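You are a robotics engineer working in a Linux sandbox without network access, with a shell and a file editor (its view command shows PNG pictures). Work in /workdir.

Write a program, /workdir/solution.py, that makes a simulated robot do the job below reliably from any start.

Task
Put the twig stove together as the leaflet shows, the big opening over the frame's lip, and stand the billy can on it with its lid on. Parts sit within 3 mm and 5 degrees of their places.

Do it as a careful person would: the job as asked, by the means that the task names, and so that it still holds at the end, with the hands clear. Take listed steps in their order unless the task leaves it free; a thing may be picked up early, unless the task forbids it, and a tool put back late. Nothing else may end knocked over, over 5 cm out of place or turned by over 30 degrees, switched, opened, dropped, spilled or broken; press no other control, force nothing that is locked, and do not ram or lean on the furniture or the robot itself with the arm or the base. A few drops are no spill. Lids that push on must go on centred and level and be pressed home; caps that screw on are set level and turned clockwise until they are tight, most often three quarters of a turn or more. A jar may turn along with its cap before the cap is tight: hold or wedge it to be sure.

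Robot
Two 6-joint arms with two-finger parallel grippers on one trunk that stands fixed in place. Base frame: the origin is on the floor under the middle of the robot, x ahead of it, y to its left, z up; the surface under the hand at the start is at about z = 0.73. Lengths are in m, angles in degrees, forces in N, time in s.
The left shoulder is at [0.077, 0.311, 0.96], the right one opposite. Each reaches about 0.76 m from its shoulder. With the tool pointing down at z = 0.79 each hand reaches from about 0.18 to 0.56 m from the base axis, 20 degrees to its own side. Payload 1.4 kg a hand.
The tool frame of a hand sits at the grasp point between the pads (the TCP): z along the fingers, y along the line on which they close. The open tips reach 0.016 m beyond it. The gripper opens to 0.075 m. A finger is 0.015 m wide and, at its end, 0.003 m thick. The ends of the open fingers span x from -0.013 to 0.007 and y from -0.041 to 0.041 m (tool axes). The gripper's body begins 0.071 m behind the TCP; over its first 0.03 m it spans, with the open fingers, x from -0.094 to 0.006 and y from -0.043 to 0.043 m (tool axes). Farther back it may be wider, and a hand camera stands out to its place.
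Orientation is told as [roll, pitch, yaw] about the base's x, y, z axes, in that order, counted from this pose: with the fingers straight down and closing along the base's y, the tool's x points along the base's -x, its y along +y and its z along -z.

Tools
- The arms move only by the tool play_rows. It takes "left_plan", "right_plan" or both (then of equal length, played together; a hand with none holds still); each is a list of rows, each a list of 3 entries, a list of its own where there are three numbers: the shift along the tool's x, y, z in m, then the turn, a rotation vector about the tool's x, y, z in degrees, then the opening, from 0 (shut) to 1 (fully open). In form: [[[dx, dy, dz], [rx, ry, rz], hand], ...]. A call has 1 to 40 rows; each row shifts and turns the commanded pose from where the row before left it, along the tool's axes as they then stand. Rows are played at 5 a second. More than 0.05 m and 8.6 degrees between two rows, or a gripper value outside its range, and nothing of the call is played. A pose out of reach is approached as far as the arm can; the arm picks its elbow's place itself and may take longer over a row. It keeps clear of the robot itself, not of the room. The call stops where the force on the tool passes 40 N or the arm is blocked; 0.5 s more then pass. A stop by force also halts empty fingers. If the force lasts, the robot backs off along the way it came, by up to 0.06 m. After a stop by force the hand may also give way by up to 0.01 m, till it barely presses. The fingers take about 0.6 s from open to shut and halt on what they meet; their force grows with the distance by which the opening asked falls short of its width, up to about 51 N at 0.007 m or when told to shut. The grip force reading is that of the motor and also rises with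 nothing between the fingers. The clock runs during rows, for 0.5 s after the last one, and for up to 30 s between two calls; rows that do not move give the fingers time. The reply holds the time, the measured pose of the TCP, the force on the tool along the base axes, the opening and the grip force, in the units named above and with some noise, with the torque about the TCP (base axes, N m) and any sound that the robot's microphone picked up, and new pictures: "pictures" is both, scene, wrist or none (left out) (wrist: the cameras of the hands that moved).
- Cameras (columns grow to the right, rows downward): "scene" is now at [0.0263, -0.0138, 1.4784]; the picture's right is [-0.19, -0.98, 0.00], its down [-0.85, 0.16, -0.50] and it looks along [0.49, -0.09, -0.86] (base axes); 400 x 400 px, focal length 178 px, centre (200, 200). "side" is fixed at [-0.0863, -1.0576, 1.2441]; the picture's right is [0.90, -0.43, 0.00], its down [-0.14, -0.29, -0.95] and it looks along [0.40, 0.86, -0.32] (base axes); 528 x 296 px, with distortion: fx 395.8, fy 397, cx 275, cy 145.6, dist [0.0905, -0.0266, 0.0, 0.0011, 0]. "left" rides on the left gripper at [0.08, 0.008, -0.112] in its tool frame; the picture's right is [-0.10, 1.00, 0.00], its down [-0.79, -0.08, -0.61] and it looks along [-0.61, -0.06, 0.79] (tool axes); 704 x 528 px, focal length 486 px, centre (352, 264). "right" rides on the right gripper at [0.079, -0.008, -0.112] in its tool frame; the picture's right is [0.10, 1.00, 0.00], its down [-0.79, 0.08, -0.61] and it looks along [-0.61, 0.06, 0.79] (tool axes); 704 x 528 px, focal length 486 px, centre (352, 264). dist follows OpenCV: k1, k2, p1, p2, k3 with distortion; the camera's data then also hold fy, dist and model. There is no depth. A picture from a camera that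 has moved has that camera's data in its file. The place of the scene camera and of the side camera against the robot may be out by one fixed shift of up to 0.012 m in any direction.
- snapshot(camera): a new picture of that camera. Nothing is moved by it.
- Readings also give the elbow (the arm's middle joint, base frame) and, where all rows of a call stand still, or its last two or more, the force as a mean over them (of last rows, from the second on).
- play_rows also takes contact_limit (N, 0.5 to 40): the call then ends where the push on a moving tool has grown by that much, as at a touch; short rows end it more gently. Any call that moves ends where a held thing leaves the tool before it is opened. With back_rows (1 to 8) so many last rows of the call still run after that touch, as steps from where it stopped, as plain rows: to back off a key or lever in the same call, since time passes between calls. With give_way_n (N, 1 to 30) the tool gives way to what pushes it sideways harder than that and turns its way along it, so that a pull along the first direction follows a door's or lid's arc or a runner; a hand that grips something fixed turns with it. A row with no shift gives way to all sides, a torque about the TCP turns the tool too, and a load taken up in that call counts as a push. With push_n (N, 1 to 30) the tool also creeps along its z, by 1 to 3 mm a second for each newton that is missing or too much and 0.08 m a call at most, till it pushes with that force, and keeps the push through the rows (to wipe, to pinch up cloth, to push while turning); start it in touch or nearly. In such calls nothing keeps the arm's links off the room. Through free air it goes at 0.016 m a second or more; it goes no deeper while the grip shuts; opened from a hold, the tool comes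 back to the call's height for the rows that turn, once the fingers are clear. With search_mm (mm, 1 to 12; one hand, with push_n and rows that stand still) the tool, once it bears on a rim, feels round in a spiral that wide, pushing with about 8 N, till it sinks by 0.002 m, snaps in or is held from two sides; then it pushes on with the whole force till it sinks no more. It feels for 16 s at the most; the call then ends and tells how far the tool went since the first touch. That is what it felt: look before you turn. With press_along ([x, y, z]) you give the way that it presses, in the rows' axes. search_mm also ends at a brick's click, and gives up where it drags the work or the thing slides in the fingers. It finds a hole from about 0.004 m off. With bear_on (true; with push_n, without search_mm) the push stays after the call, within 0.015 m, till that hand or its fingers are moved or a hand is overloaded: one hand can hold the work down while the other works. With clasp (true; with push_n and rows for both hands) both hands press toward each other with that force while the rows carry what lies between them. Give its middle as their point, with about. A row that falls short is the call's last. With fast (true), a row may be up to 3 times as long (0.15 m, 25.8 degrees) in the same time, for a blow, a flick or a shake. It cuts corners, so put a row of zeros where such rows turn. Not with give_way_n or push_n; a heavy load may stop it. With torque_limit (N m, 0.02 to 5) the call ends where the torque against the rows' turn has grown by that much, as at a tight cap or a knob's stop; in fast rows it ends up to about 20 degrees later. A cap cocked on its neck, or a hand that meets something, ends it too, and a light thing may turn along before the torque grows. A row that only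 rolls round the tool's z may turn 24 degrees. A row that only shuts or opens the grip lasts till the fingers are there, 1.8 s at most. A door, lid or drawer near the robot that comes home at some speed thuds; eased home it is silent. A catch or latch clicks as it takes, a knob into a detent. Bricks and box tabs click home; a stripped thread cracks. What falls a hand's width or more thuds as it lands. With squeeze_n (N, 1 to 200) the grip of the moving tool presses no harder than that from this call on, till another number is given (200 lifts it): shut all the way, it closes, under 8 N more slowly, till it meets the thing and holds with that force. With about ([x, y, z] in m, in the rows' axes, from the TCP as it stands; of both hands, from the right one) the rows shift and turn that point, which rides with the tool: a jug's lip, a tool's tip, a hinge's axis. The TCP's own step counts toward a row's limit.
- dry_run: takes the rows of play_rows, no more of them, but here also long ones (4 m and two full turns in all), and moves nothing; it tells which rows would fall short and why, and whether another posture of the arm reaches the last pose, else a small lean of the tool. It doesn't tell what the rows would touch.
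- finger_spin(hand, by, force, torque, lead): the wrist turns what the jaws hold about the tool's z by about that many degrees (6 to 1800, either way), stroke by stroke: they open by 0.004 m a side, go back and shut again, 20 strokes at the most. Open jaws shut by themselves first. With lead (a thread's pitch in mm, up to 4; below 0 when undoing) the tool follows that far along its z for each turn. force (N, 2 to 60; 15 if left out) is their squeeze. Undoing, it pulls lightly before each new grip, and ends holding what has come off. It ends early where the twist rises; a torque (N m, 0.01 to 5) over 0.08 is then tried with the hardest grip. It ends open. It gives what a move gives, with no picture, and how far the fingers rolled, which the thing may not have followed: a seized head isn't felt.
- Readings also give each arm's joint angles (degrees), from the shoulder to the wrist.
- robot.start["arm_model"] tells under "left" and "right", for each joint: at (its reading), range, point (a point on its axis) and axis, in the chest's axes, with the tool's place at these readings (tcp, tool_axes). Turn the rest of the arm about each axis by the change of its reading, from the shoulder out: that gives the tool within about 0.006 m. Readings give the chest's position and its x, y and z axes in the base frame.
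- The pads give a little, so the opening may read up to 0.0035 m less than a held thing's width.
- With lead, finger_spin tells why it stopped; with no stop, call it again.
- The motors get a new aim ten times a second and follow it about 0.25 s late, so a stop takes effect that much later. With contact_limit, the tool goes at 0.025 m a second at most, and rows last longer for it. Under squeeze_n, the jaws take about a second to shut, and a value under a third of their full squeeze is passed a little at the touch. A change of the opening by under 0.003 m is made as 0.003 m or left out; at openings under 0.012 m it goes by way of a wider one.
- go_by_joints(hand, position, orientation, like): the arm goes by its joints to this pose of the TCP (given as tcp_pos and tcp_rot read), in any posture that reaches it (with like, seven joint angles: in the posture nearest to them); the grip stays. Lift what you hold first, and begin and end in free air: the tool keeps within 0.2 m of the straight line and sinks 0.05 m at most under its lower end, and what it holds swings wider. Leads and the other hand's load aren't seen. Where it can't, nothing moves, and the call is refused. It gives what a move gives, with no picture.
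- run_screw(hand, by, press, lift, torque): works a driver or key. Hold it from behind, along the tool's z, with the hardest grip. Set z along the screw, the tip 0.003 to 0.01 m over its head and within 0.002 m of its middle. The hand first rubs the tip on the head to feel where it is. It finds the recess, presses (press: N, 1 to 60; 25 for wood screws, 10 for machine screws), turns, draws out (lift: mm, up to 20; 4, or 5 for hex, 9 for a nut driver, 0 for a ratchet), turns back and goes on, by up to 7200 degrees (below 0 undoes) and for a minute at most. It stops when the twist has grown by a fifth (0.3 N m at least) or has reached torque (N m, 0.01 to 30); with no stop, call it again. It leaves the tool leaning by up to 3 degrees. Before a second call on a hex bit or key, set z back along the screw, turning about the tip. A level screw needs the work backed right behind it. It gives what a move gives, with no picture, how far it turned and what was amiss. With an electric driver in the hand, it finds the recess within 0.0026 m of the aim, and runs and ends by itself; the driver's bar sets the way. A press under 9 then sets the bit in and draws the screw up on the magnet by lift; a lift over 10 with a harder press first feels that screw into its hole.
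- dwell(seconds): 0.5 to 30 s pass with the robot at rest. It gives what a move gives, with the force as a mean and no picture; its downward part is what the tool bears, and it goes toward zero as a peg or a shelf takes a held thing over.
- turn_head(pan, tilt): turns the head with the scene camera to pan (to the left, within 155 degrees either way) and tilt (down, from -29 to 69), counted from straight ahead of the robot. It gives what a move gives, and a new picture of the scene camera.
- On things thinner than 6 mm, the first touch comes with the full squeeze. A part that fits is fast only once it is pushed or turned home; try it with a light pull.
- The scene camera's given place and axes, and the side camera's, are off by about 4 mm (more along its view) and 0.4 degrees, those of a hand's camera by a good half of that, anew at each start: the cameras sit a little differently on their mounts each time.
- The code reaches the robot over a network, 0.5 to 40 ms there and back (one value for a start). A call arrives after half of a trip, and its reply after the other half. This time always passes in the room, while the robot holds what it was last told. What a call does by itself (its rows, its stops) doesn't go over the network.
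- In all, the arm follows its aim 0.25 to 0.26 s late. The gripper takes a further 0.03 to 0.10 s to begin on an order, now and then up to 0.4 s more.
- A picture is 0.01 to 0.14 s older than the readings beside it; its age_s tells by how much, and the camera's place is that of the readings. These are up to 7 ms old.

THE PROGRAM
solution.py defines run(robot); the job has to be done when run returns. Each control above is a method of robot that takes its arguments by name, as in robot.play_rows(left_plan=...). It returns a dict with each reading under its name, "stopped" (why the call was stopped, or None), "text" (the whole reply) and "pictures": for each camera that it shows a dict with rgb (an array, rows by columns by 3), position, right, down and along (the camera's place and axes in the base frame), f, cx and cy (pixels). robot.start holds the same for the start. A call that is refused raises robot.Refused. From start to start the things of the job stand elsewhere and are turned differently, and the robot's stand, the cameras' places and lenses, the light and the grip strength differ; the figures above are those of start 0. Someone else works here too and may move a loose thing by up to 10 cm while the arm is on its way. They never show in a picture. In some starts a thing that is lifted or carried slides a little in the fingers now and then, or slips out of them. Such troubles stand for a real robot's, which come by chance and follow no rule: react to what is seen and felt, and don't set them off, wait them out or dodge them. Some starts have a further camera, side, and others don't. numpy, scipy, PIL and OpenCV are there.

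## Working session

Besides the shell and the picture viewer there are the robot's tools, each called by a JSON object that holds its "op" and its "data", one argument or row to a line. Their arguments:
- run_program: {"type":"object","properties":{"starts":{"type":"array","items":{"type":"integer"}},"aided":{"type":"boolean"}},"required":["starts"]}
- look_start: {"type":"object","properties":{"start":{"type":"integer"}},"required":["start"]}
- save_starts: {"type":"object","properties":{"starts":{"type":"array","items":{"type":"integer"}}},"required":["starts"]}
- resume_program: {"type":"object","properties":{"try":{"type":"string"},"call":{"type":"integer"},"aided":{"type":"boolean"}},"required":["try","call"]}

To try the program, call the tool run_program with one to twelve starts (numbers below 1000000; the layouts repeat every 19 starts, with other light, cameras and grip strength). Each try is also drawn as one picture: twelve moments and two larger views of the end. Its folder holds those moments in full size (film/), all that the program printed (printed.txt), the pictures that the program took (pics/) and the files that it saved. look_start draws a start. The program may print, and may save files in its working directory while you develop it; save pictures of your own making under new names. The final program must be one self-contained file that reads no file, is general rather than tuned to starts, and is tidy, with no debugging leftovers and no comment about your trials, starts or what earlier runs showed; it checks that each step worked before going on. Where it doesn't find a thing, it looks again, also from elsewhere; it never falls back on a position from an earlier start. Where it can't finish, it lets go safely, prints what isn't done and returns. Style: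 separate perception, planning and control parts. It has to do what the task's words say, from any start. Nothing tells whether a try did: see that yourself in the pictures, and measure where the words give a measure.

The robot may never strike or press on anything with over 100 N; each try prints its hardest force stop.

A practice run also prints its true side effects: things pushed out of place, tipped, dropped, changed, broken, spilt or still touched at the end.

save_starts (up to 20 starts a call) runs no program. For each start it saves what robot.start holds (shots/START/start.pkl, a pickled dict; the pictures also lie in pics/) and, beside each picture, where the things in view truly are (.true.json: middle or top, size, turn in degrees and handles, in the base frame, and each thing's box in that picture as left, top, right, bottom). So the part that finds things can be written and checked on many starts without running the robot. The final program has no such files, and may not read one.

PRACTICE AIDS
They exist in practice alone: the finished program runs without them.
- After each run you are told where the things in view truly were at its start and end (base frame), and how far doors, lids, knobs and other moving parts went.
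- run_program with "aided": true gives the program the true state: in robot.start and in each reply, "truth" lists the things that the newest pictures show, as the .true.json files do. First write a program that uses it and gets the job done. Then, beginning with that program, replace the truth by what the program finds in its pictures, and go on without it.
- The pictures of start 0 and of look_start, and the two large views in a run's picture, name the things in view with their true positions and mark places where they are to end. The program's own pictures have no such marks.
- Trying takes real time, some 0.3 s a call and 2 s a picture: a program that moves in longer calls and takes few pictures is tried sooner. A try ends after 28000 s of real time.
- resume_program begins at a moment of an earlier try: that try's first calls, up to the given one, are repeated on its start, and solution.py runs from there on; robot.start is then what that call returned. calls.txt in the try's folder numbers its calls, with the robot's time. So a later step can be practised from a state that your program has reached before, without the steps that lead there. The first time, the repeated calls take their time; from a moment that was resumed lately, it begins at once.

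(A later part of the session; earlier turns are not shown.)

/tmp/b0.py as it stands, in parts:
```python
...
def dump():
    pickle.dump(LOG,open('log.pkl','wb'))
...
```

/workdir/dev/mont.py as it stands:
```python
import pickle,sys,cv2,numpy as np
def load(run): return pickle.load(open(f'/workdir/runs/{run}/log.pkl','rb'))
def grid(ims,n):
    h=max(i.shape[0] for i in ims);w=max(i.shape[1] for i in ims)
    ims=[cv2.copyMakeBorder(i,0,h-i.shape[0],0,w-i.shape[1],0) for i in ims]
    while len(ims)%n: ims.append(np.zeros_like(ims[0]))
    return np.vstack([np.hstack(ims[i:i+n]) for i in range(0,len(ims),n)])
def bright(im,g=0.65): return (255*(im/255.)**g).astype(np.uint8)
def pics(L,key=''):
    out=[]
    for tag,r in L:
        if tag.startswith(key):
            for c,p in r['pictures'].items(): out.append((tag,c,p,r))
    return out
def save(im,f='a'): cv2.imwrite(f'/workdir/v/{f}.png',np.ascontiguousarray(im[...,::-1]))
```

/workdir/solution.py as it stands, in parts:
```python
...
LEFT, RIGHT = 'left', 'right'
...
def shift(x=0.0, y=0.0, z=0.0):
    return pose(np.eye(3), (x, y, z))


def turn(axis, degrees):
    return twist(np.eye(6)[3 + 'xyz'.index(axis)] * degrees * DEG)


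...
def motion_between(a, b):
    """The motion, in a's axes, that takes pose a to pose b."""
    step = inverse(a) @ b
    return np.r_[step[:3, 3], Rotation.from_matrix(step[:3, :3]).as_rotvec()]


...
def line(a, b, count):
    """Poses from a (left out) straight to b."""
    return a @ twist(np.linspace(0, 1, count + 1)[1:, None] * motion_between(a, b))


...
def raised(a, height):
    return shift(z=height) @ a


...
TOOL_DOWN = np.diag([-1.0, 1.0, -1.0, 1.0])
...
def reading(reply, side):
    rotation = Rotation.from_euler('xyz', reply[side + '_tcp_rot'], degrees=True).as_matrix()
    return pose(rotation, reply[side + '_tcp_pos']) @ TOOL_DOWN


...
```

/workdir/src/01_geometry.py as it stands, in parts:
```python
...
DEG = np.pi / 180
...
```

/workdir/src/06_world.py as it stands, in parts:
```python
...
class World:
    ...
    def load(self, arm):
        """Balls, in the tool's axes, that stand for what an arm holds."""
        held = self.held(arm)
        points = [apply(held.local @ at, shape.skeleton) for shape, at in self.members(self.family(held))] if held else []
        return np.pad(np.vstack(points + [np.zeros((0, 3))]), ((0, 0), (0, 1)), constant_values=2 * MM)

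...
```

```bash
cd /workdir/dev; cat lib.py | head -20; ls /tmp/M_*; cat > m3.py <<'E'
from lib import *
np.set_printoptions(precision=2,floatmode='fixed',sign=' ')
M=pickle.load(open(f'/tmp/M_{sys.argv[1]}.pkl','rb'))
for i in range(int(sys.argv[2]),int(sys.argv[3])):
    x=M[i]; dq=(x['q1']-x['q0'])/DEG; lag=(x['c1']-x['q1'])/DEG; dc=(x['c1']-x['c0'])/DEG
    print(i,x['side'][0],'T' if x['touching'] else ' ','H' if x['held'] else ' ','%2d'%x['n'],' |'.join('%6.2f %6.2f %5.2f'%(dc[j],dq[j],lag[j]) for j in range(6)))
E
OMP_NUM_THREADS=1 python3 m3.py 016_start1 20 130
```

```text
import glob,sys,time,pickle
sys.path.insert(0,'/workdir/dev')
import mont
for _f in sorted(glob.glob('/workdir/src/0*.py')): exec(compile(open(_f).read(),_f,'exec'))
np.set_printoptions(suppress=True,precision=3,linewidth=170)
def rd(r,h): return pose(Rotation.from_euler('xyz',r[h+'_tcp_rot'],degrees=True).as_matrix(),r[h+'_tcp_pos'])@TOOL_DOWN
def overlay(pic,free,items,s=2,blocked=lambda p:np.zeros(len(p),bool)):
    im=cv2.resize(mont.bright(pic['rgb']),None,fx=s,fy=s,interpolation=cv2.INTER_CUBIC)
    for place,members in items:
        e=visible_edges(pic,free,place,members,blocked)
        for u,k in zip(e.pixels,e.normals):
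            t=np.array([-k[1],k[0]]);a=((u+t+.5)*s-.5)*16;b=((u-t+.5)*s-.5)*16
            cv2.line(im,tuple(map(int,a)),tuple(map(int,b)),(255,0,0),1,cv2.LINE_AA,4)
    return im
OFF={'stove frame':(0,-.018),'billy can':(.0205,0),'feed plate':(0,-.0769)}
def truth_pose(t): 
    return on_bench(*t['centre'][:2],t['yaw'])@shift(*(-np.array(OFF.get(t['name'],(0,0)))))
I4=np.eye(4)
GROUP={'stove frame':[(FRAME,I4)],'fire grate':[(GRATE,I4)],'billy can':[(CAN,I4)],'billy lid':[(LID,I4)],
 'plate holder':[(RACK,I4)]+[(VENT_PLATE if k else FEED_PLATE,RACK_SLOTS[k]) for k in range(4)],'bar rest':[(REST,I4)]+[(BAR,s) for s in REST_SLOTS]}
/tmp/M_015_start8.pkl
/tmp/M_016_start0.pkl
/tmp/M_016_start1.pkl
/tmp/M_016_start15.pkl
/tmp/M_016_start2.pkl
20 r T    1  -0.03   0.01  0.49 | -0.03   0.02 -0.08 |  0.09  -0.03  0.24 | -3.75  -0.12  0.63 | -2.56  -0.32  0.82 |  0.67  -0.05 -0.45
21 r     10   0.27   0.41  0.09 | -6.47  -5.31 -1.23 | -5.83  -5.80  0.23 | 12.22  12.88 -0.16 |  0.05  -0.01  0.51 | -0.04  -0.35 -0.15
22 r     21 -53.57 -53.23 -0.25 |-32.56 -33.47 -0.32 |  7.66   7.78  0.11 | 44.33  43.67  0.50 | 21.38  21.41  0.48 | 70.03  69.40  0.48
23 l     21 -47.34 -46.75 -0.36 | 47.29  45.21  1.39 |-44.69 -42.56 -1.79 |-17.02 -17.15  0.17 |-24.65 -25.29  0.34 |-16.39 -16.40  0.25
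24 r     16  42.08  41.49  0.41 |  8.04   7.08  0.63 | 38.60  38.09  0.62 |-71.80 -70.50 -0.85 |-10.98  -9.96 -0.64 |-45.93 -45.02 -0.50
25 r      4   0.71   0.93  0.19 |  4.21   4.66  0.31 |  2.75   3.10  0.08 | -6.68  -7.36 -0.10 | -1.07  -1.40 -0.28 | -0.90  -1.13 -0.26
26 r      1  -0.11   0.01  0.07 | -0.13  -0.02  0.20 | -0.40  -0.05 -0.27 |  0.46   0.16  0.19 |  0.16   0.03 -0.16 |  0.09  -0.03 -0.14
27 r      1  -0.12  -0.02 -0.03 | -0.11   0.04  0.04 | -0.36  -0.29 -0.34 |  0.32   0.25  0.26 |  0.13   0.01 -0.03 |  0.12   0.02 -0.03
28 r      1  -0.03   0.01 -0.10 | -0.26   0.11 -0.19 | -0.00  -0.32 -0.18 |  0.01   0.13  0.17 |  0.01   0.03  0.03 |  0.03   0.04  0.01
29 r T    5  -0.07   0.06 -0.24 |  6.05   5.44  0.42 |  1.99   1.40  0.41 | -8.14  -7.57 -0.40 |  0.07  -0.08  0.17 |  0.05  -0.09  0.16
30 r      1  -0.00   0.00 -0.24 |  0.03   0.02  0.43 | -0.00   0.00  0.40 | -0.02  -0.03 -0.39 |  0.00   0.00  0.17 |  0.00   0.00  0.16
31 r      1  -0.12  -0.21 -0.15 |  0.49   0.44  0.48 |  0.51   0.99 -0.07 | -0.49  -0.89  0.01 |  0.14   0.30  0.01 |  0.13   0.08  0.21
32 r   H  4  -0.01  -0.24  0.08 | -5.41  -4.12 -0.95 | -1.55  -0.76 -0.81 |  7.01   7.33 -0.33 |  0.06   0.10 -0.07 | -0.03   0.06  0.14
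33 l     20  47.29  47.19 -0.22 |-46.01 -43.89 -0.83 | 42.98  40.61  0.72 | 16.89  17.19 -0.06 | 25.26  25.16  0.46 | 16.72  16.33  0.66
34 r   H 32   9.47   9.51  0.03 | 38.07  36.89  0.27 |-92.86 -91.91 -1.67 | 58.87  58.23  0.18 | -9.34  -8.81 -0.59 |-22.47 -22.13 -0.19
35 l     20 -42.06 -41.86 -0.45 | 49.72  49.19 -0.23 |-52.68 -53.40  1.35 |-14.01 -13.15 -0.89 |-35.89 -35.19 -0.24 |-62.82 -62.05 -0.08
36 r   H  4   0.12   0.01  0.08 |  0.46   0.57  0.24 |  4.18   3.60 -1.13 | -4.22  -3.88 -0.25 | -0.52  -0.17 -0.91 | -0.32  -0.20 -0.23
37 r   H  1   0.04   0.06  0.05 |  0.10   0.06  0.29 |  0.06  -0.07 -1.00 | -0.03   0.06 -0.34 | -0.33  -0.48 -0.75 | -0.08   0.03 -0.35
38 r   H  1  -0.02   0.03  0.00 |  0.07   0.18  0.18 |  0.92   1.26 -1.34 | -0.90  -1.10 -0.14 |  0.08  -0.06 -0.61 | -0.11  -0.05 -0.40
39 r   H  1  -0.04  -0.06  0.02 | -0.07   0.01  0.10 |  0.03   0.01 -1.32 | -0.16  -0.00 -0.30 |  0.13  -0.02 -0.46 | -0.06  -0.04 -0.42
40 r   H  1   0.00   0.01  0.01 | -0.06   0.05 -0.01 |  0.27   0.55 -1.60 | -0.42  -0.77  0.05 |  0.15   0.01 -0.33 | -0.03  -0.31 -0.13
41 r   H  1   0.02  -0.05  0.02 | -0.11   0.33 -0.26 |  0.42  -0.53 -0.87 | -0.39   0.21 -0.66 |  0.10   0.07 -0.22 |  0.24   0.04  0.17
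42 r   H  1   0.01   0.01  0.01 | -0.19   0.03 -0.49 |  1.08   0.84 -0.63 | -1.10  -1.28 -0.48 |  0.11  -0.03 -0.08 |  0.29   0.21  0.25
43 r   H  1  -0.00   0.08 -0.07 | -0.21  -0.08 -0.61 |  0.48   0.81 -0.95 | -0.15  -0.32 -0.31 |  0.14   0.03  0.04 |  0.11  -0.03  0.40
44 r T H  1  -0.07  -0.02 -0.12 |  0.01   0.14 -0.74 |  1.02   0.23 -0.17 | -1.25  -0.53 -1.03 |  0.12   0.01  0.14 |  0.14   0.07  0.47
45 r T H  1  -0.04   0.01 -0.17 | -0.01  -0.04 -0.71 |  0.93   1.55 -0.79 | -0.99  -1.37 -0.65 |  0.08   0.44 -0.22 |  0.06   0.21  0.32
46 r T H  1  -0.04  -0.14 -0.08 |  0.15  -0.01 -0.54 |  0.69  -0.02 -0.07 | -1.00  -0.31 -1.34 | -0.19   0.06 -0.47 | -0.07   0.06  0.20
47 r T H  2   0.04  -0.03 -0.01 |  0.16  -0.04 -0.34 |  0.63   0.71 -0.16 | -0.74  -0.94 -1.14 | -0.22  -0.01 -0.68 | -0.10   0.03  0.07
48 r T H  2   0.06   0.12 -0.07 |  0.25   0.07 -0.15 |  0.43   0.39 -0.12 | -0.47  -0.25 -1.35 | -0.22  -0.22 -0.68 | -0.12  -0.26  0.21
49 r T H  2  -0.01  -0.07 -0.02 |  0.28   0.21 -0.08 |  0.40   0.72 -0.44 | -0.59  -0.95 -0.99 | -0.08   0.02 -0.79 |  0.04   0.07  0.18
50 r T H  2   0.03   0.09 -0.08 |  0.28   0.02  0.18 |  0.40   1.04 -1.07 | -0.57  -0.99 -0.58 | -0.10  -0.07 -0.81 | -0.00  -0.01  0.19
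51 r T H  2  -0.10  -0.15 -0.05 |  0.52   0.47  0.48 |  0.61   0.45 -1.41 | -1.07  -1.31 -0.16 | -0.03   0.06 -0.87 |  0.05   0.01  0.28
52 r T H  3   0.01   0.06 -0.09 |  0.93   1.50 -0.10 |  1.02   0.08 -0.47 | -1.70  -0.52 -1.34 | -0.06  -0.34 -0.58 |  0.06  -0.04  0.38
53 r T H  3  -0.02  -0.06 -0.06 |  0.58   0.42  0.06 |  1.79   1.17  0.15 | -2.74  -2.55 -1.53 |  0.15   0.09 -0.52 |  0.08   0.10  0.36
54 r T H  4   0.01   0.01 -0.06 |  0.72   0.80 -0.01 |  1.42   1.94 -0.37 | -1.96  -2.43 -1.06 |  0.10  -0.02 -0.40 |  0.02   0.06  0.32
55 r T H  3   0.00   0.09 -0.15 |  0.98   0.88  0.09 |  0.97   0.77 -0.17 | -1.96  -2.04 -0.97 |  0.11  -0.05 -0.25 | -0.02  -0.04  0.34
56 r T H  4  -0.05   0.02 -0.21 |  1.03   1.01  0.10 |  0.84   1.04 -0.36 | -1.64  -1.78 -0.83 |  0.14   0.02 -0.13 |  0.01  -0.02  0.37
57 r T H  3  -0.06  -0.10 -0.17 |  0.76   0.14  0.72 |  0.42   0.00  0.05 | -1.10  -0.14 -1.80 |  0.13   0.00  0.00 |  0.02   0.00  0.38
58 r T H  4   0.00  -0.02 -0.15 |  0.65  -0.01  1.39 |  0.35   0.16  0.25 | -0.93  -0.30 -2.43 |  0.13   0.01  0.12 |  0.02   0.07  0.33
59 r T    1   0.04  -0.04 -0.13 | -2.33   0.08 -0.82 | -0.77  -0.35 -0.46 |  3.04   0.20  0.43 | -0.13   0.05 -0.01 | -0.01   0.01  0.34
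60 r      5  -0.00  -0.01 -0.15 | -2.34  -2.49 -0.72 | -2.88  -2.13 -1.10 |  5.46   4.81  0.70 |  0.02  -0.04  0.08 |  0.05   0.04  0.31
61 l      5   6.26   5.85  0.09 | -2.33  -1.45 -1.31 | 14.39  15.05  1.01 |  7.80   7.31 -0.43 | -7.50  -7.16 -0.56 | -9.33  -9.23 -0.22
62 l      2   0.69   0.86 -0.05 | -0.19  -0.47 -1.05 |  3.15   3.32  0.88 | -3.57  -3.42 -0.69 | -0.31  -0.41 -0.42 | -0.25  -0.32 -0.07
63 l T    5  -0.04  -0.03 -0.03 |  1.99   0.50  0.27 |  4.18   4.17  1.17 | -6.34  -6.40 -0.88 |  0.10  -0.00 -0.27 |  0.09  -0.04  0.09
64 l T    1  -0.01   0.01 -0.05 | -1.34  -0.21 -0.86 | -0.27   0.42  0.48 |  0.22  -0.23 -0.43 | -0.16  -0.12 -0.32 | -0.18  -0.05 -0.04
65 l      5  -0.01   0.02 -0.07 | -1.88  -1.37 -1.26 | -4.35  -4.23  0.19 |  6.05   6.09 -0.24 | -0.03   0.00 -0.43 |  0.07  -0.03 -0.06
66 l     11 -11.53 -11.37 -0.22 |-21.66 -22.02 -0.90 | 20.37  20.30  0.25 |-11.18 -11.16 -0.26 | 49.62  48.71  0.47 | 28.67  28.46  0.15
67 l     11  11.60  11.26  0.07 | 23.06  21.39  0.81 |-25.05 -24.23 -0.63 | 16.00  15.32  0.45 |-48.61 -47.59 -0.45 |-28.82 -28.49 -0.11
68 l      5   0.17   0.08  0.20 |  1.96   1.53  1.22 |  2.86   2.85 -0.66 | -3.34  -3.31  0.44 | -0.75  -0.55 -0.63 | -0.18   0.02 -0.30
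69 l      1   0.16   0.19  0.25 |  0.60   1.06  0.62 | -0.17  -0.36 -0.18 |  0.05   0.43 -0.19 | -0.30  -0.27 -0.64 | -0.17  -0.26 -0.22
70 l      1   0.06   0.11  0.20 | -0.43   0.16  0.04 |  0.39  -0.29  0.50 | -0.52  -0.14 -0.56 | -0.04  -0.38 -0.30 |  0.04  -0.14 -0.03
71 l T    5  -0.03   0.16  0.01 |  1.21   1.00  0.25 |  5.19   4.45  1.24 | -6.72  -5.97 -1.31 |  0.28  -0.04  0.03 |  0.16  -0.20  0.34
72 l      1  -0.00  -0.02  0.03 | -0.00  -0.05  0.30 | -0.00   0.22  1.02 | -0.01  -0.18 -1.14 |  0.00   0.00  0.03 | -0.00   0.02  0.31
73 l      1  -0.15  -0.05 -0.07 |  0.14   0.18  0.25 |  0.54   1.24  0.32 | -0.55  -1.47 -0.22 |  0.32   0.18  0.17 |  0.32   0.56  0.07
74 l   H  5   0.04   0.11 -0.16 | -1.72  -0.18 -1.26 | -3.64  -2.59 -0.78 |  5.57   3.72  1.41 |  0.02  -0.08  0.22 | -0.01  -0.49  0.58
75 r     21 -52.01 -51.81 -0.32 |-53.04 -53.72  0.31 | 34.48  33.76 -0.19 | 38.31  38.90  0.19 | 20.43  20.20  0.28 | 69.04  68.74  0.57
76 l   H 12   0.01   0.08 -0.22 | -1.02  -1.60 -0.59 |-15.87 -17.27  0.56 | 17.00  16.44  1.98 |  0.09   0.38 -0.17 | -0.06   0.00  0.51
77 l   H 28 -26.92 -26.64 -0.51 | -0.63  -0.24 -0.98 | -0.58   1.19 -1.21 |-43.02 -40.19 -0.86 | 53.44  52.40  0.86 |109.62 109.71  0.42
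78 r     24  25.08  24.91 -0.13 | 27.29  27.06  0.58 | 13.73  13.79 -0.32 |-70.92 -71.82  1.11 | 59.75  59.30  0.73 |-125.62 -125.87  0.80
79 l   H  4   0.16  -0.03 -0.31 | -1.40  -1.11 -1.43 |  4.24   3.45 -0.12 | -6.78  -5.79 -1.98 |  0.67   0.90  0.68 | -0.62  -0.23  0.11
80 l   H  1   0.13   0.06 -0.24 | -0.42  -0.22 -1.63 |  0.72   0.70 -0.09 | -1.34  -1.57 -1.75 | -0.03   0.25  0.39 | -0.28  -0.25  0.08
81 l   H  1   0.08  -0.05 -0.12 | -0.36   0.01 -2.00 |  1.56   0.94  0.53 | -1.30  -0.73 -2.32 | -0.25   0.02  0.11 | -0.07   0.00  0.00
82 l   H  1   0.10   0.17 -0.19 | -0.69  -0.51 -2.18 |  1.99   1.93  0.59 | -1.59  -1.57 -2.34 | -0.18  -0.26  0.19 | -0.07  -0.01 -0.06
83 l   H  1  -0.04  -0.05 -0.18 | -0.22   0.03 -2.42 |  0.75   0.04  1.29 | -0.69  -0.06 -2.97 |  0.02   0.03  0.17 | -0.06   0.03 -0.16
84 l T H  1  -0.00  -0.10 -0.09 | -0.26  -0.57 -2.10 |  1.45   1.91  0.83 | -1.36  -2.13 -2.19 | -0.01   0.14  0.02 | -0.09  -0.15 -0.10
85 l T H  1   0.06   0.13 -0.16 |  0.18  -0.16 -1.76 |  0.40   0.91  0.32 | -0.25  -0.56 -1.88 | -0.09  -0.13  0.06 |  0.03  -0.05 -0.02
86 l T H  2  -0.02  -0.03 -0.15 |  0.29  -0.13 -1.34 |  0.26   0.66 -0.08 | -0.32  -0.73 -1.46 | -0.02   0.06 -0.01 |  0.06  -0.01  0.05
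87 l T H  2  -0.00  -0.02 -0.13 |  0.39  -0.05 -0.91 |  0.02   0.09 -0.15 | -0.06   0.29 -1.81 | -0.05   0.08 -0.15 |  0.07   0.01  0.11
88 l T H  2   0.01   0.18 -0.29 |  0.43   0.04 -0.52 |  0.03   0.08 -0.19 | -0.31  -0.37 -1.75 | -0.10  -0.24 -0.01 |  0.06  -0.03  0.21
89 l T H  3  -0.10  -0.16 -0.23 |  0.43   0.06 -0.15 | -0.02  -0.08 -0.14 | -0.10  -0.08 -1.78 |  0.04   0.06 -0.03 |  0.08   0.02  0.26
90 l T H  3  -0.00   0.04 -0.27 |  0.41   0.06  0.20 | -0.02  -0.19  0.04 | -0.03  -0.38 -1.43 |  0.01   0.01 -0.03 |  0.07   0.01  0.32
91 l   H  3  -0.01  -0.06 -0.21 |  0.40   0.60  0.03 | -9.93  -9.20 -0.83 | 10.45   9.90 -0.70 |  0.00  -0.07  0.08 |  0.07   0.19  0.25
92 l   H  3   0.04   0.09 -0.26 |  0.27   0.51 -0.21 |  2.62   1.75  0.04 | -2.85  -1.76 -1.79 |  0.10  -0.13  0.31 | -0.03  -0.04  0.26
93 l   H  1  -0.04   0.03 -0.33 | -0.10   0.44 -0.75 |  0.60  -0.03  0.68 | -0.88  -0.72 -1.96 |  0.21   0.01  0.51 |  0.01  -0.01  0.27
94 l   H  1  -0.07  -0.15 -0.24 | -0.59   0.18 -1.51 |  1.70   2.13  0.25 | -1.23  -1.29 -1.89 |  0.20   0.42  0.30 |  0.01   0.09  0.20
95 l   H  2   0.06   0.06 -0.25 | -0.72  -0.24 -1.97 | -0.71  -0.67  0.17 |  0.47   0.43 -1.75 | -0.22  -0.18  0.29 | -0.10   0.01  0.12
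96 l   H  1   0.00   0.08 -0.32 | -0.50  -0.84 -1.64 | -0.11   0.62 -0.56 |  0.12  -0.53 -1.10 | -0.03  -0.18  0.43 | -0.08  -0.06  0.09
97 l   H  1  -0.06  -0.07 -0.31 |  0.11  -0.14 -1.39 |  0.56   0.22 -0.22 | -0.52   0.13 -1.75 |  0.12   0.04  0.51 | -0.03   0.02  0.03
98 l   H  1   0.00   0.07 -0.37 |  0.21   0.12 -1.30 |  0.56  -0.24  0.58 | -0.81   0.02 -2.57 |  0.08   0.04  0.55 | -0.05   0.00 -0.02
99 l   H  1  -0.06  -0.05 -0.38 |  0.09   0.05 -1.26 |  1.04   0.19  1.42 | -1.07  -0.98 -2.67 |  0.05  -0.06  0.65 | -0.06  -0.04 -0.04
100 l   H  2  -0.01  -0.10 -0.29 |  0.05   0.16 -1.36 |  0.82   1.26  0.99 | -0.21  -0.35 -2.53 |  0.10   0.17  0.58 | -0.03   0.07 -0.13
101 l   H  1   0.07   0.07 -0.31 | -0.14  -0.02 -1.52 |  1.03   1.33  0.71 | -1.06  -1.36 -2.14 | -0.03   0.04  0.60 | -0.09   0.01 -0.14
102 l T H  1  -0.01   0.07 -0.38 | -0.18  -0.04 -1.65 |  1.39   1.36  0.74 | -1.30  -1.20 -2.25 |  0.01   0.06  0.55 | -0.02  -0.09 -0.07
103 l T H  1  -0.05  -0.16 -0.26 | -0.08   0.05 -1.78 |  1.12   0.78  1.08 | -1.20  -0.82 -2.63 | -0.03   0.05  0.48 |  0.04   0.05 -0.07
104 l T H  1   0.05   0.10 -0.32 | -0.07   0.06 -1.91 |  1.12   0.55  1.65 | -1.20  -0.70 -3.12 | -0.06   0.02  0.41 |  0.01  -0.02 -0.04
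105 l T H  1  -0.01  -0.03 -0.30 | -0.07  -0.47 -1.51 |  1.08   2.92 -0.18 | -1.11  -2.67 -1.57 | -0.07  -0.04  0.39 |  0.03  -0.02  0.01
106 l T H  2   0.07  -0.03 -0.19 |  0.67   0.10 -0.98 |  2.67   3.31 -0.85 | -3.29  -3.67 -1.09 | -0.06   0.03  0.28 |  0.10   0.04  0.07
107 l T H  2   0.07   0.04 -0.17 |  0.90   0.12 -0.19 |  0.98   0.61 -0.48 | -1.70  -0.83 -1.95 | -0.08  -0.04  0.23 |  0.05   0.02  0.10
108 l T H  3   0.04   0.05 -0.17 |  1.04   0.70  0.14 |  0.71   0.49 -0.26 | -1.47  -0.98 -2.45 | -0.06   0.03  0.15 |  0.04   0.01  0.13
109 l T H  4   0.01   0.01 -0.17 |  0.96   1.10  0.01 |  0.93   0.80 -0.13 | -1.74  -1.49 -2.70 | -0.08  -0.03  0.10 |  0.04  -0.07  0.24
110 l T H  3   0.00  -0.05 -0.12 |  0.84   0.80  0.05 |  1.30   0.76  0.41 | -2.23  -1.43 -3.50 | -0.06   0.12 -0.08 |  0.08   0.06  0.26
111 l T H  4   0.04   0.08 -0.16 |  0.83   0.86  0.02 |  1.35   1.56  0.21 | -2.35  -2.52 -3.33 | -0.13  -0.04 -0.17 |  0.04  -0.07  0.37
112 l T H  3  -0.01   0.06 -0.24 |  0.77   0.32  0.47 |  0.89   0.89  0.20 | -1.76  -1.66 -3.43 | -0.11  -0.17 -0.11 |  0.09  -0.13  0.59
113 l T H  3  -0.05  -0.00 -0.29 |  0.38  -0.04  0.89 |  0.20   0.26  0.14 | -0.43  -0.54 -3.32 | -0.01  -0.04 -0.07 |  0.16  -0.06  0.81
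114 l T H  4  -0.05  -0.19 -0.14 |  0.41   0.02  1.28 |  0.02   0.00  0.16 | -0.09   0.01 -3.41 |  0.02   0.16 -0.21 |  0.20   0.07  0.94
115 l   H  2   0.05   0.06 -0.16 | -2.66  -0.30 -1.17 | -3.15  -2.32 -0.52 |  5.93   3.49 -0.97 | -0.27  -0.01 -0.41 | -0.01   0.34  0.62
116 l   H  1   0.02   0.10 -0.25 | -0.13   0.06 -1.36 |  1.10   0.42  0.16 | -1.34  -0.64 -1.67 | -0.21  -0.35 -0.27 | -0.18  -0.10  0.54
117 l   H  1  -0.07  -0.04 -0.28 | -0.04   0.04 -1.45 |  0.92   0.38  0.69 | -1.11  -0.52 -2.26 |  0.09   0.04 -0.23 | -0.09   0.01  0.44
118 l   H  1  -0.04  -0.07 -0.24 |  0.08  -0.05 -1.31 |  0.79   0.97  0.51 | -1.02  -1.11 -2.17 |  0.05   0.09 -0.27 | -0.10   0.01  0.32
119 l T H  1   0.03  -0.01 -0.20 |  0.37   0.03 -0.97 |  0.22   0.44  0.29 | -0.58  -0.68 -2.07 | -0.03   0.02 -0.32 | -0.11   0.04  0.17
120 l T H  1   0.03   0.02 -0.20 |  0.42  -0.02 -0.53 |  0.07   0.21  0.15 | -0.36  -0.30 -2.13 | -0.03   0.00 -0.35 | -0.10  -0.04  0.10
121 l T H  2   0.01  -0.03 -0.16 |  0.47   0.04 -0.11 | -0.05   0.02  0.08 | -0.23  -0.07 -2.29 | -0.03  -0.05 -0.33 | -0.08  -0.05  0.07
122 l T H  2   0.03   0.00 -0.13 |  0.47   0.03  0.33 | -0.06   0.03 -0.01 | -0.22  -0.07 -2.44 | -0.00   0.00 -0.33 | -0.05   0.00  0.02
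123 l T H  3   0.03   0.04 -0.14 |  0.48   0.04  0.78 | -0.08  -0.05 -0.04 | -0.21   0.01 -2.66 | -0.00  -0.03 -0.31 | -0.05  -0.03 -0.01
124 l T H  3   0.01  -0.04 -0.08 |  0.47   0.14  1.12 | -0.06  -0.21  0.11 | -0.22   0.19 -3.06 |  0.01   0.07 -0.36 | -0.04  -0.08  0.04
125 l T    1   0.03   0.14 -0.25 | -1.74  -0.21 -0.46 | -1.45  -0.69 -0.62 |  3.00   1.16 -1.10 | -0.10  -0.20 -0.14 | -0.09  -0.16  0.19
126 l      5   0.16   0.06 -0.17 | -2.37  -1.31 -1.45 | -5.01  -5.61  0.30 |  7.20   6.26 -0.12 | -0.37  -0.19 -0.15 | -0.18  -0.03  0.06
127 l     27  61.37  60.78  0.45 |-51.89 -52.98 -0.50 | 39.56  38.91  1.14 | 55.65  56.19 -0.68 | -9.55  -9.39 -0.36 |-36.05 -35.55 -0.49
128 r     21  43.16  42.91  0.02 | 19.61  19.46  0.46 |-43.98 -44.33  0.05 | 16.80  17.66  0.13 |-39.80 -39.27 -0.01 |126.04 126.39  0.36
129 r      3   0.05   0.06 -0.03 |  1.12   0.90  0.63 |  2.35   1.96  0.47 | -4.49  -3.82 -0.40 | -0.31  -0.33  0.10 | -0.29  -0.05  0.22
```

```bash
cd /workdir; cp solution.py /tmp/sol_keep.py; cat > dev/id1.py <<'E'

import pickle,time
def run(robot):
    LOG=[]
    side=RIGHT
    cmd=[reading(robot.start,side)]
    def play(targets,tag,still=1):
        rows=[]
        for t in targets:
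            m=motion_between(cmd[0],t); n=int(max(np.linalg.norm(m[:3])/.03,np.linalg.norm(m[3:])/(7*DEG)))+1
            for p in line(cmd[0],t,n): rows.append(motion_between(cmd[0],p)); cmd[0]=p
        rows+=[np.zeros(6)]*still
        t0=time.time()
        r=robot.play_rows(right_plan=[[x[:3].tolist(),(x[3:]/DEG).tolist(),0.3] for x in rows])
        LOG.append(dict(tag=tag,cmd=cmd[0],tool=reading(r,side),q=r['right_joint angles'],t=r['t'],F=r['right_contact_force'],rows=len(rows),real=time.time()-t0))
    for name,P in (('A',shift(.40,-.2,.95)@turn('y',-15)@TOOL_DOWN),('B',shift(.60,-.1,.93)@turn('z',20)@turn('y',-40)@TOOL_DOWN)):
        play([raised(P,.05)],name+' go')
        for k in range(3): play([],name+' still')
        for rep,still in ((0,1),(1,1),(2,5)):
            play([raised(P,.05)],name+' up',3); play([raised(P,.03)],name+' down',3)
            for k in range(1,13): play([raised(P,.03-.002*k)],f'{name} ramp{rep}',still)
        for rep in range(3):
            play([raised(P,.05)],name+' up',3); play(list(line(cmd[0],P,25)),name+' slow',1); play([],name+' still')
        for rep in range(3):
            play([raised(P,.05)],name+' up',3); play(list(line(cmd[0],P,7)),name+' gentle',1); play([],name+' still')
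        for k in range(1,13): play([raised(P,.002*k)],f'{name} rampup',1)
    pickle.dump(LOG,open('log.pkl','wb'))
E
cat src/01* src/02* > solution.py; sed -n '/^def reading/,/^def miss/p' src/08* | head -4 >> solution.py; cat dev/id1.py >> solution.py; python3 -c "import solution"
```

```text
(no output)
```

{"op": "run_program", "data": {
  "starts": [0]
}}

```text
start 0: the program ran to its end; ended at 206 s after 152 calls; force stops 0; side effects: none; picture: runs/017_start0/film.png
truly, at the start (base frame, m): stove frame middle [0.543, -0.038, 0.78], turned -68.0 degrees; fire grate middle [0.346, -0.157, 0.749], turned -138.0 degrees; feed plate middle [0.433, 0.131, 0.786], turned -72.0 degrees; vent plate middle [0.48, 0.147, 0.786], turned -72.0 degrees; vent plate middle [0.528, 0.162, 0.786], turned -72.0 degrees; vent plate middle [0.575, 0.178, 0.786], turned -72.0 degrees; pot bar middle [0.3, 0.054, 0.747], turned -101.0 degrees; pot bar middle [0.341, 0.046, 0.747], turned -101.0 degrees; billy can middle [0.528, -0.247, 0.764], turned -173.0 degrees; billy lid middle [0.383, -0.311, 0.745], turned -171.0 degrees; flower head middle [0.307, 0.475, 0.738], turned -86.0 degrees; flower head middle [0.307, 0.41, 0.738], turned -95.0 degrees; flower head middle [0.37, 0.475, 0.738], turned 93.0 degrees; flower head middle [0.37, 0.41, 0.738], turned -86.0 degrees; flower head middle [0.433, 0.475, 0.738], turned -95.0 degrees; bar rest middle [0.32, 0.05, 0.738], turned -101.0 degrees
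truly, at the end (base frame, m): stove frame middle [0.543, -0.038, 0.78], turned -68.0 degrees; fire grate middle [0.346, -0.157, 0.749], turned -138.0 degrees; feed plate middle [0.433, 0.131, 0.786], turned -72.0 degrees; vent plate middle [0.48, 0.147, 0.786], turned -72.0 degrees; vent plate middle [0.528, 0.162, 0.786], turned -72.0 degrees; vent plate middle [0.575, 0.178, 0.786], turned -72.0 degrees; pot bar middle [0.3, 0.054, 0.747], turned -101.0 degrees; pot bar middle [0.341, 0.046, 0.747], turned -101.0 degrees; billy can middle [0.528, -0.247, 0.764], turned -173.0 degrees; billy lid middle [0.383, -0.311, 0.745], turned -171.0 degrees; flower head middle [0.307, 0.475, 0.738], turned -86.0 degrees; stove leaflet middle [0.797, -0.11, 0.863], turned -95.0 degrees; flower head middle [0.307, 0.41, 0.738], turned -95.0 degrees; flower head middle [0.37, 0.475, 0.738], turned 93.0 degrees; flower head middle [0.37, 0.41, 0.738], turned -86.0 degrees; flower head middle [0.433, 0.475, 0.738], turned -95.0 degrees
```

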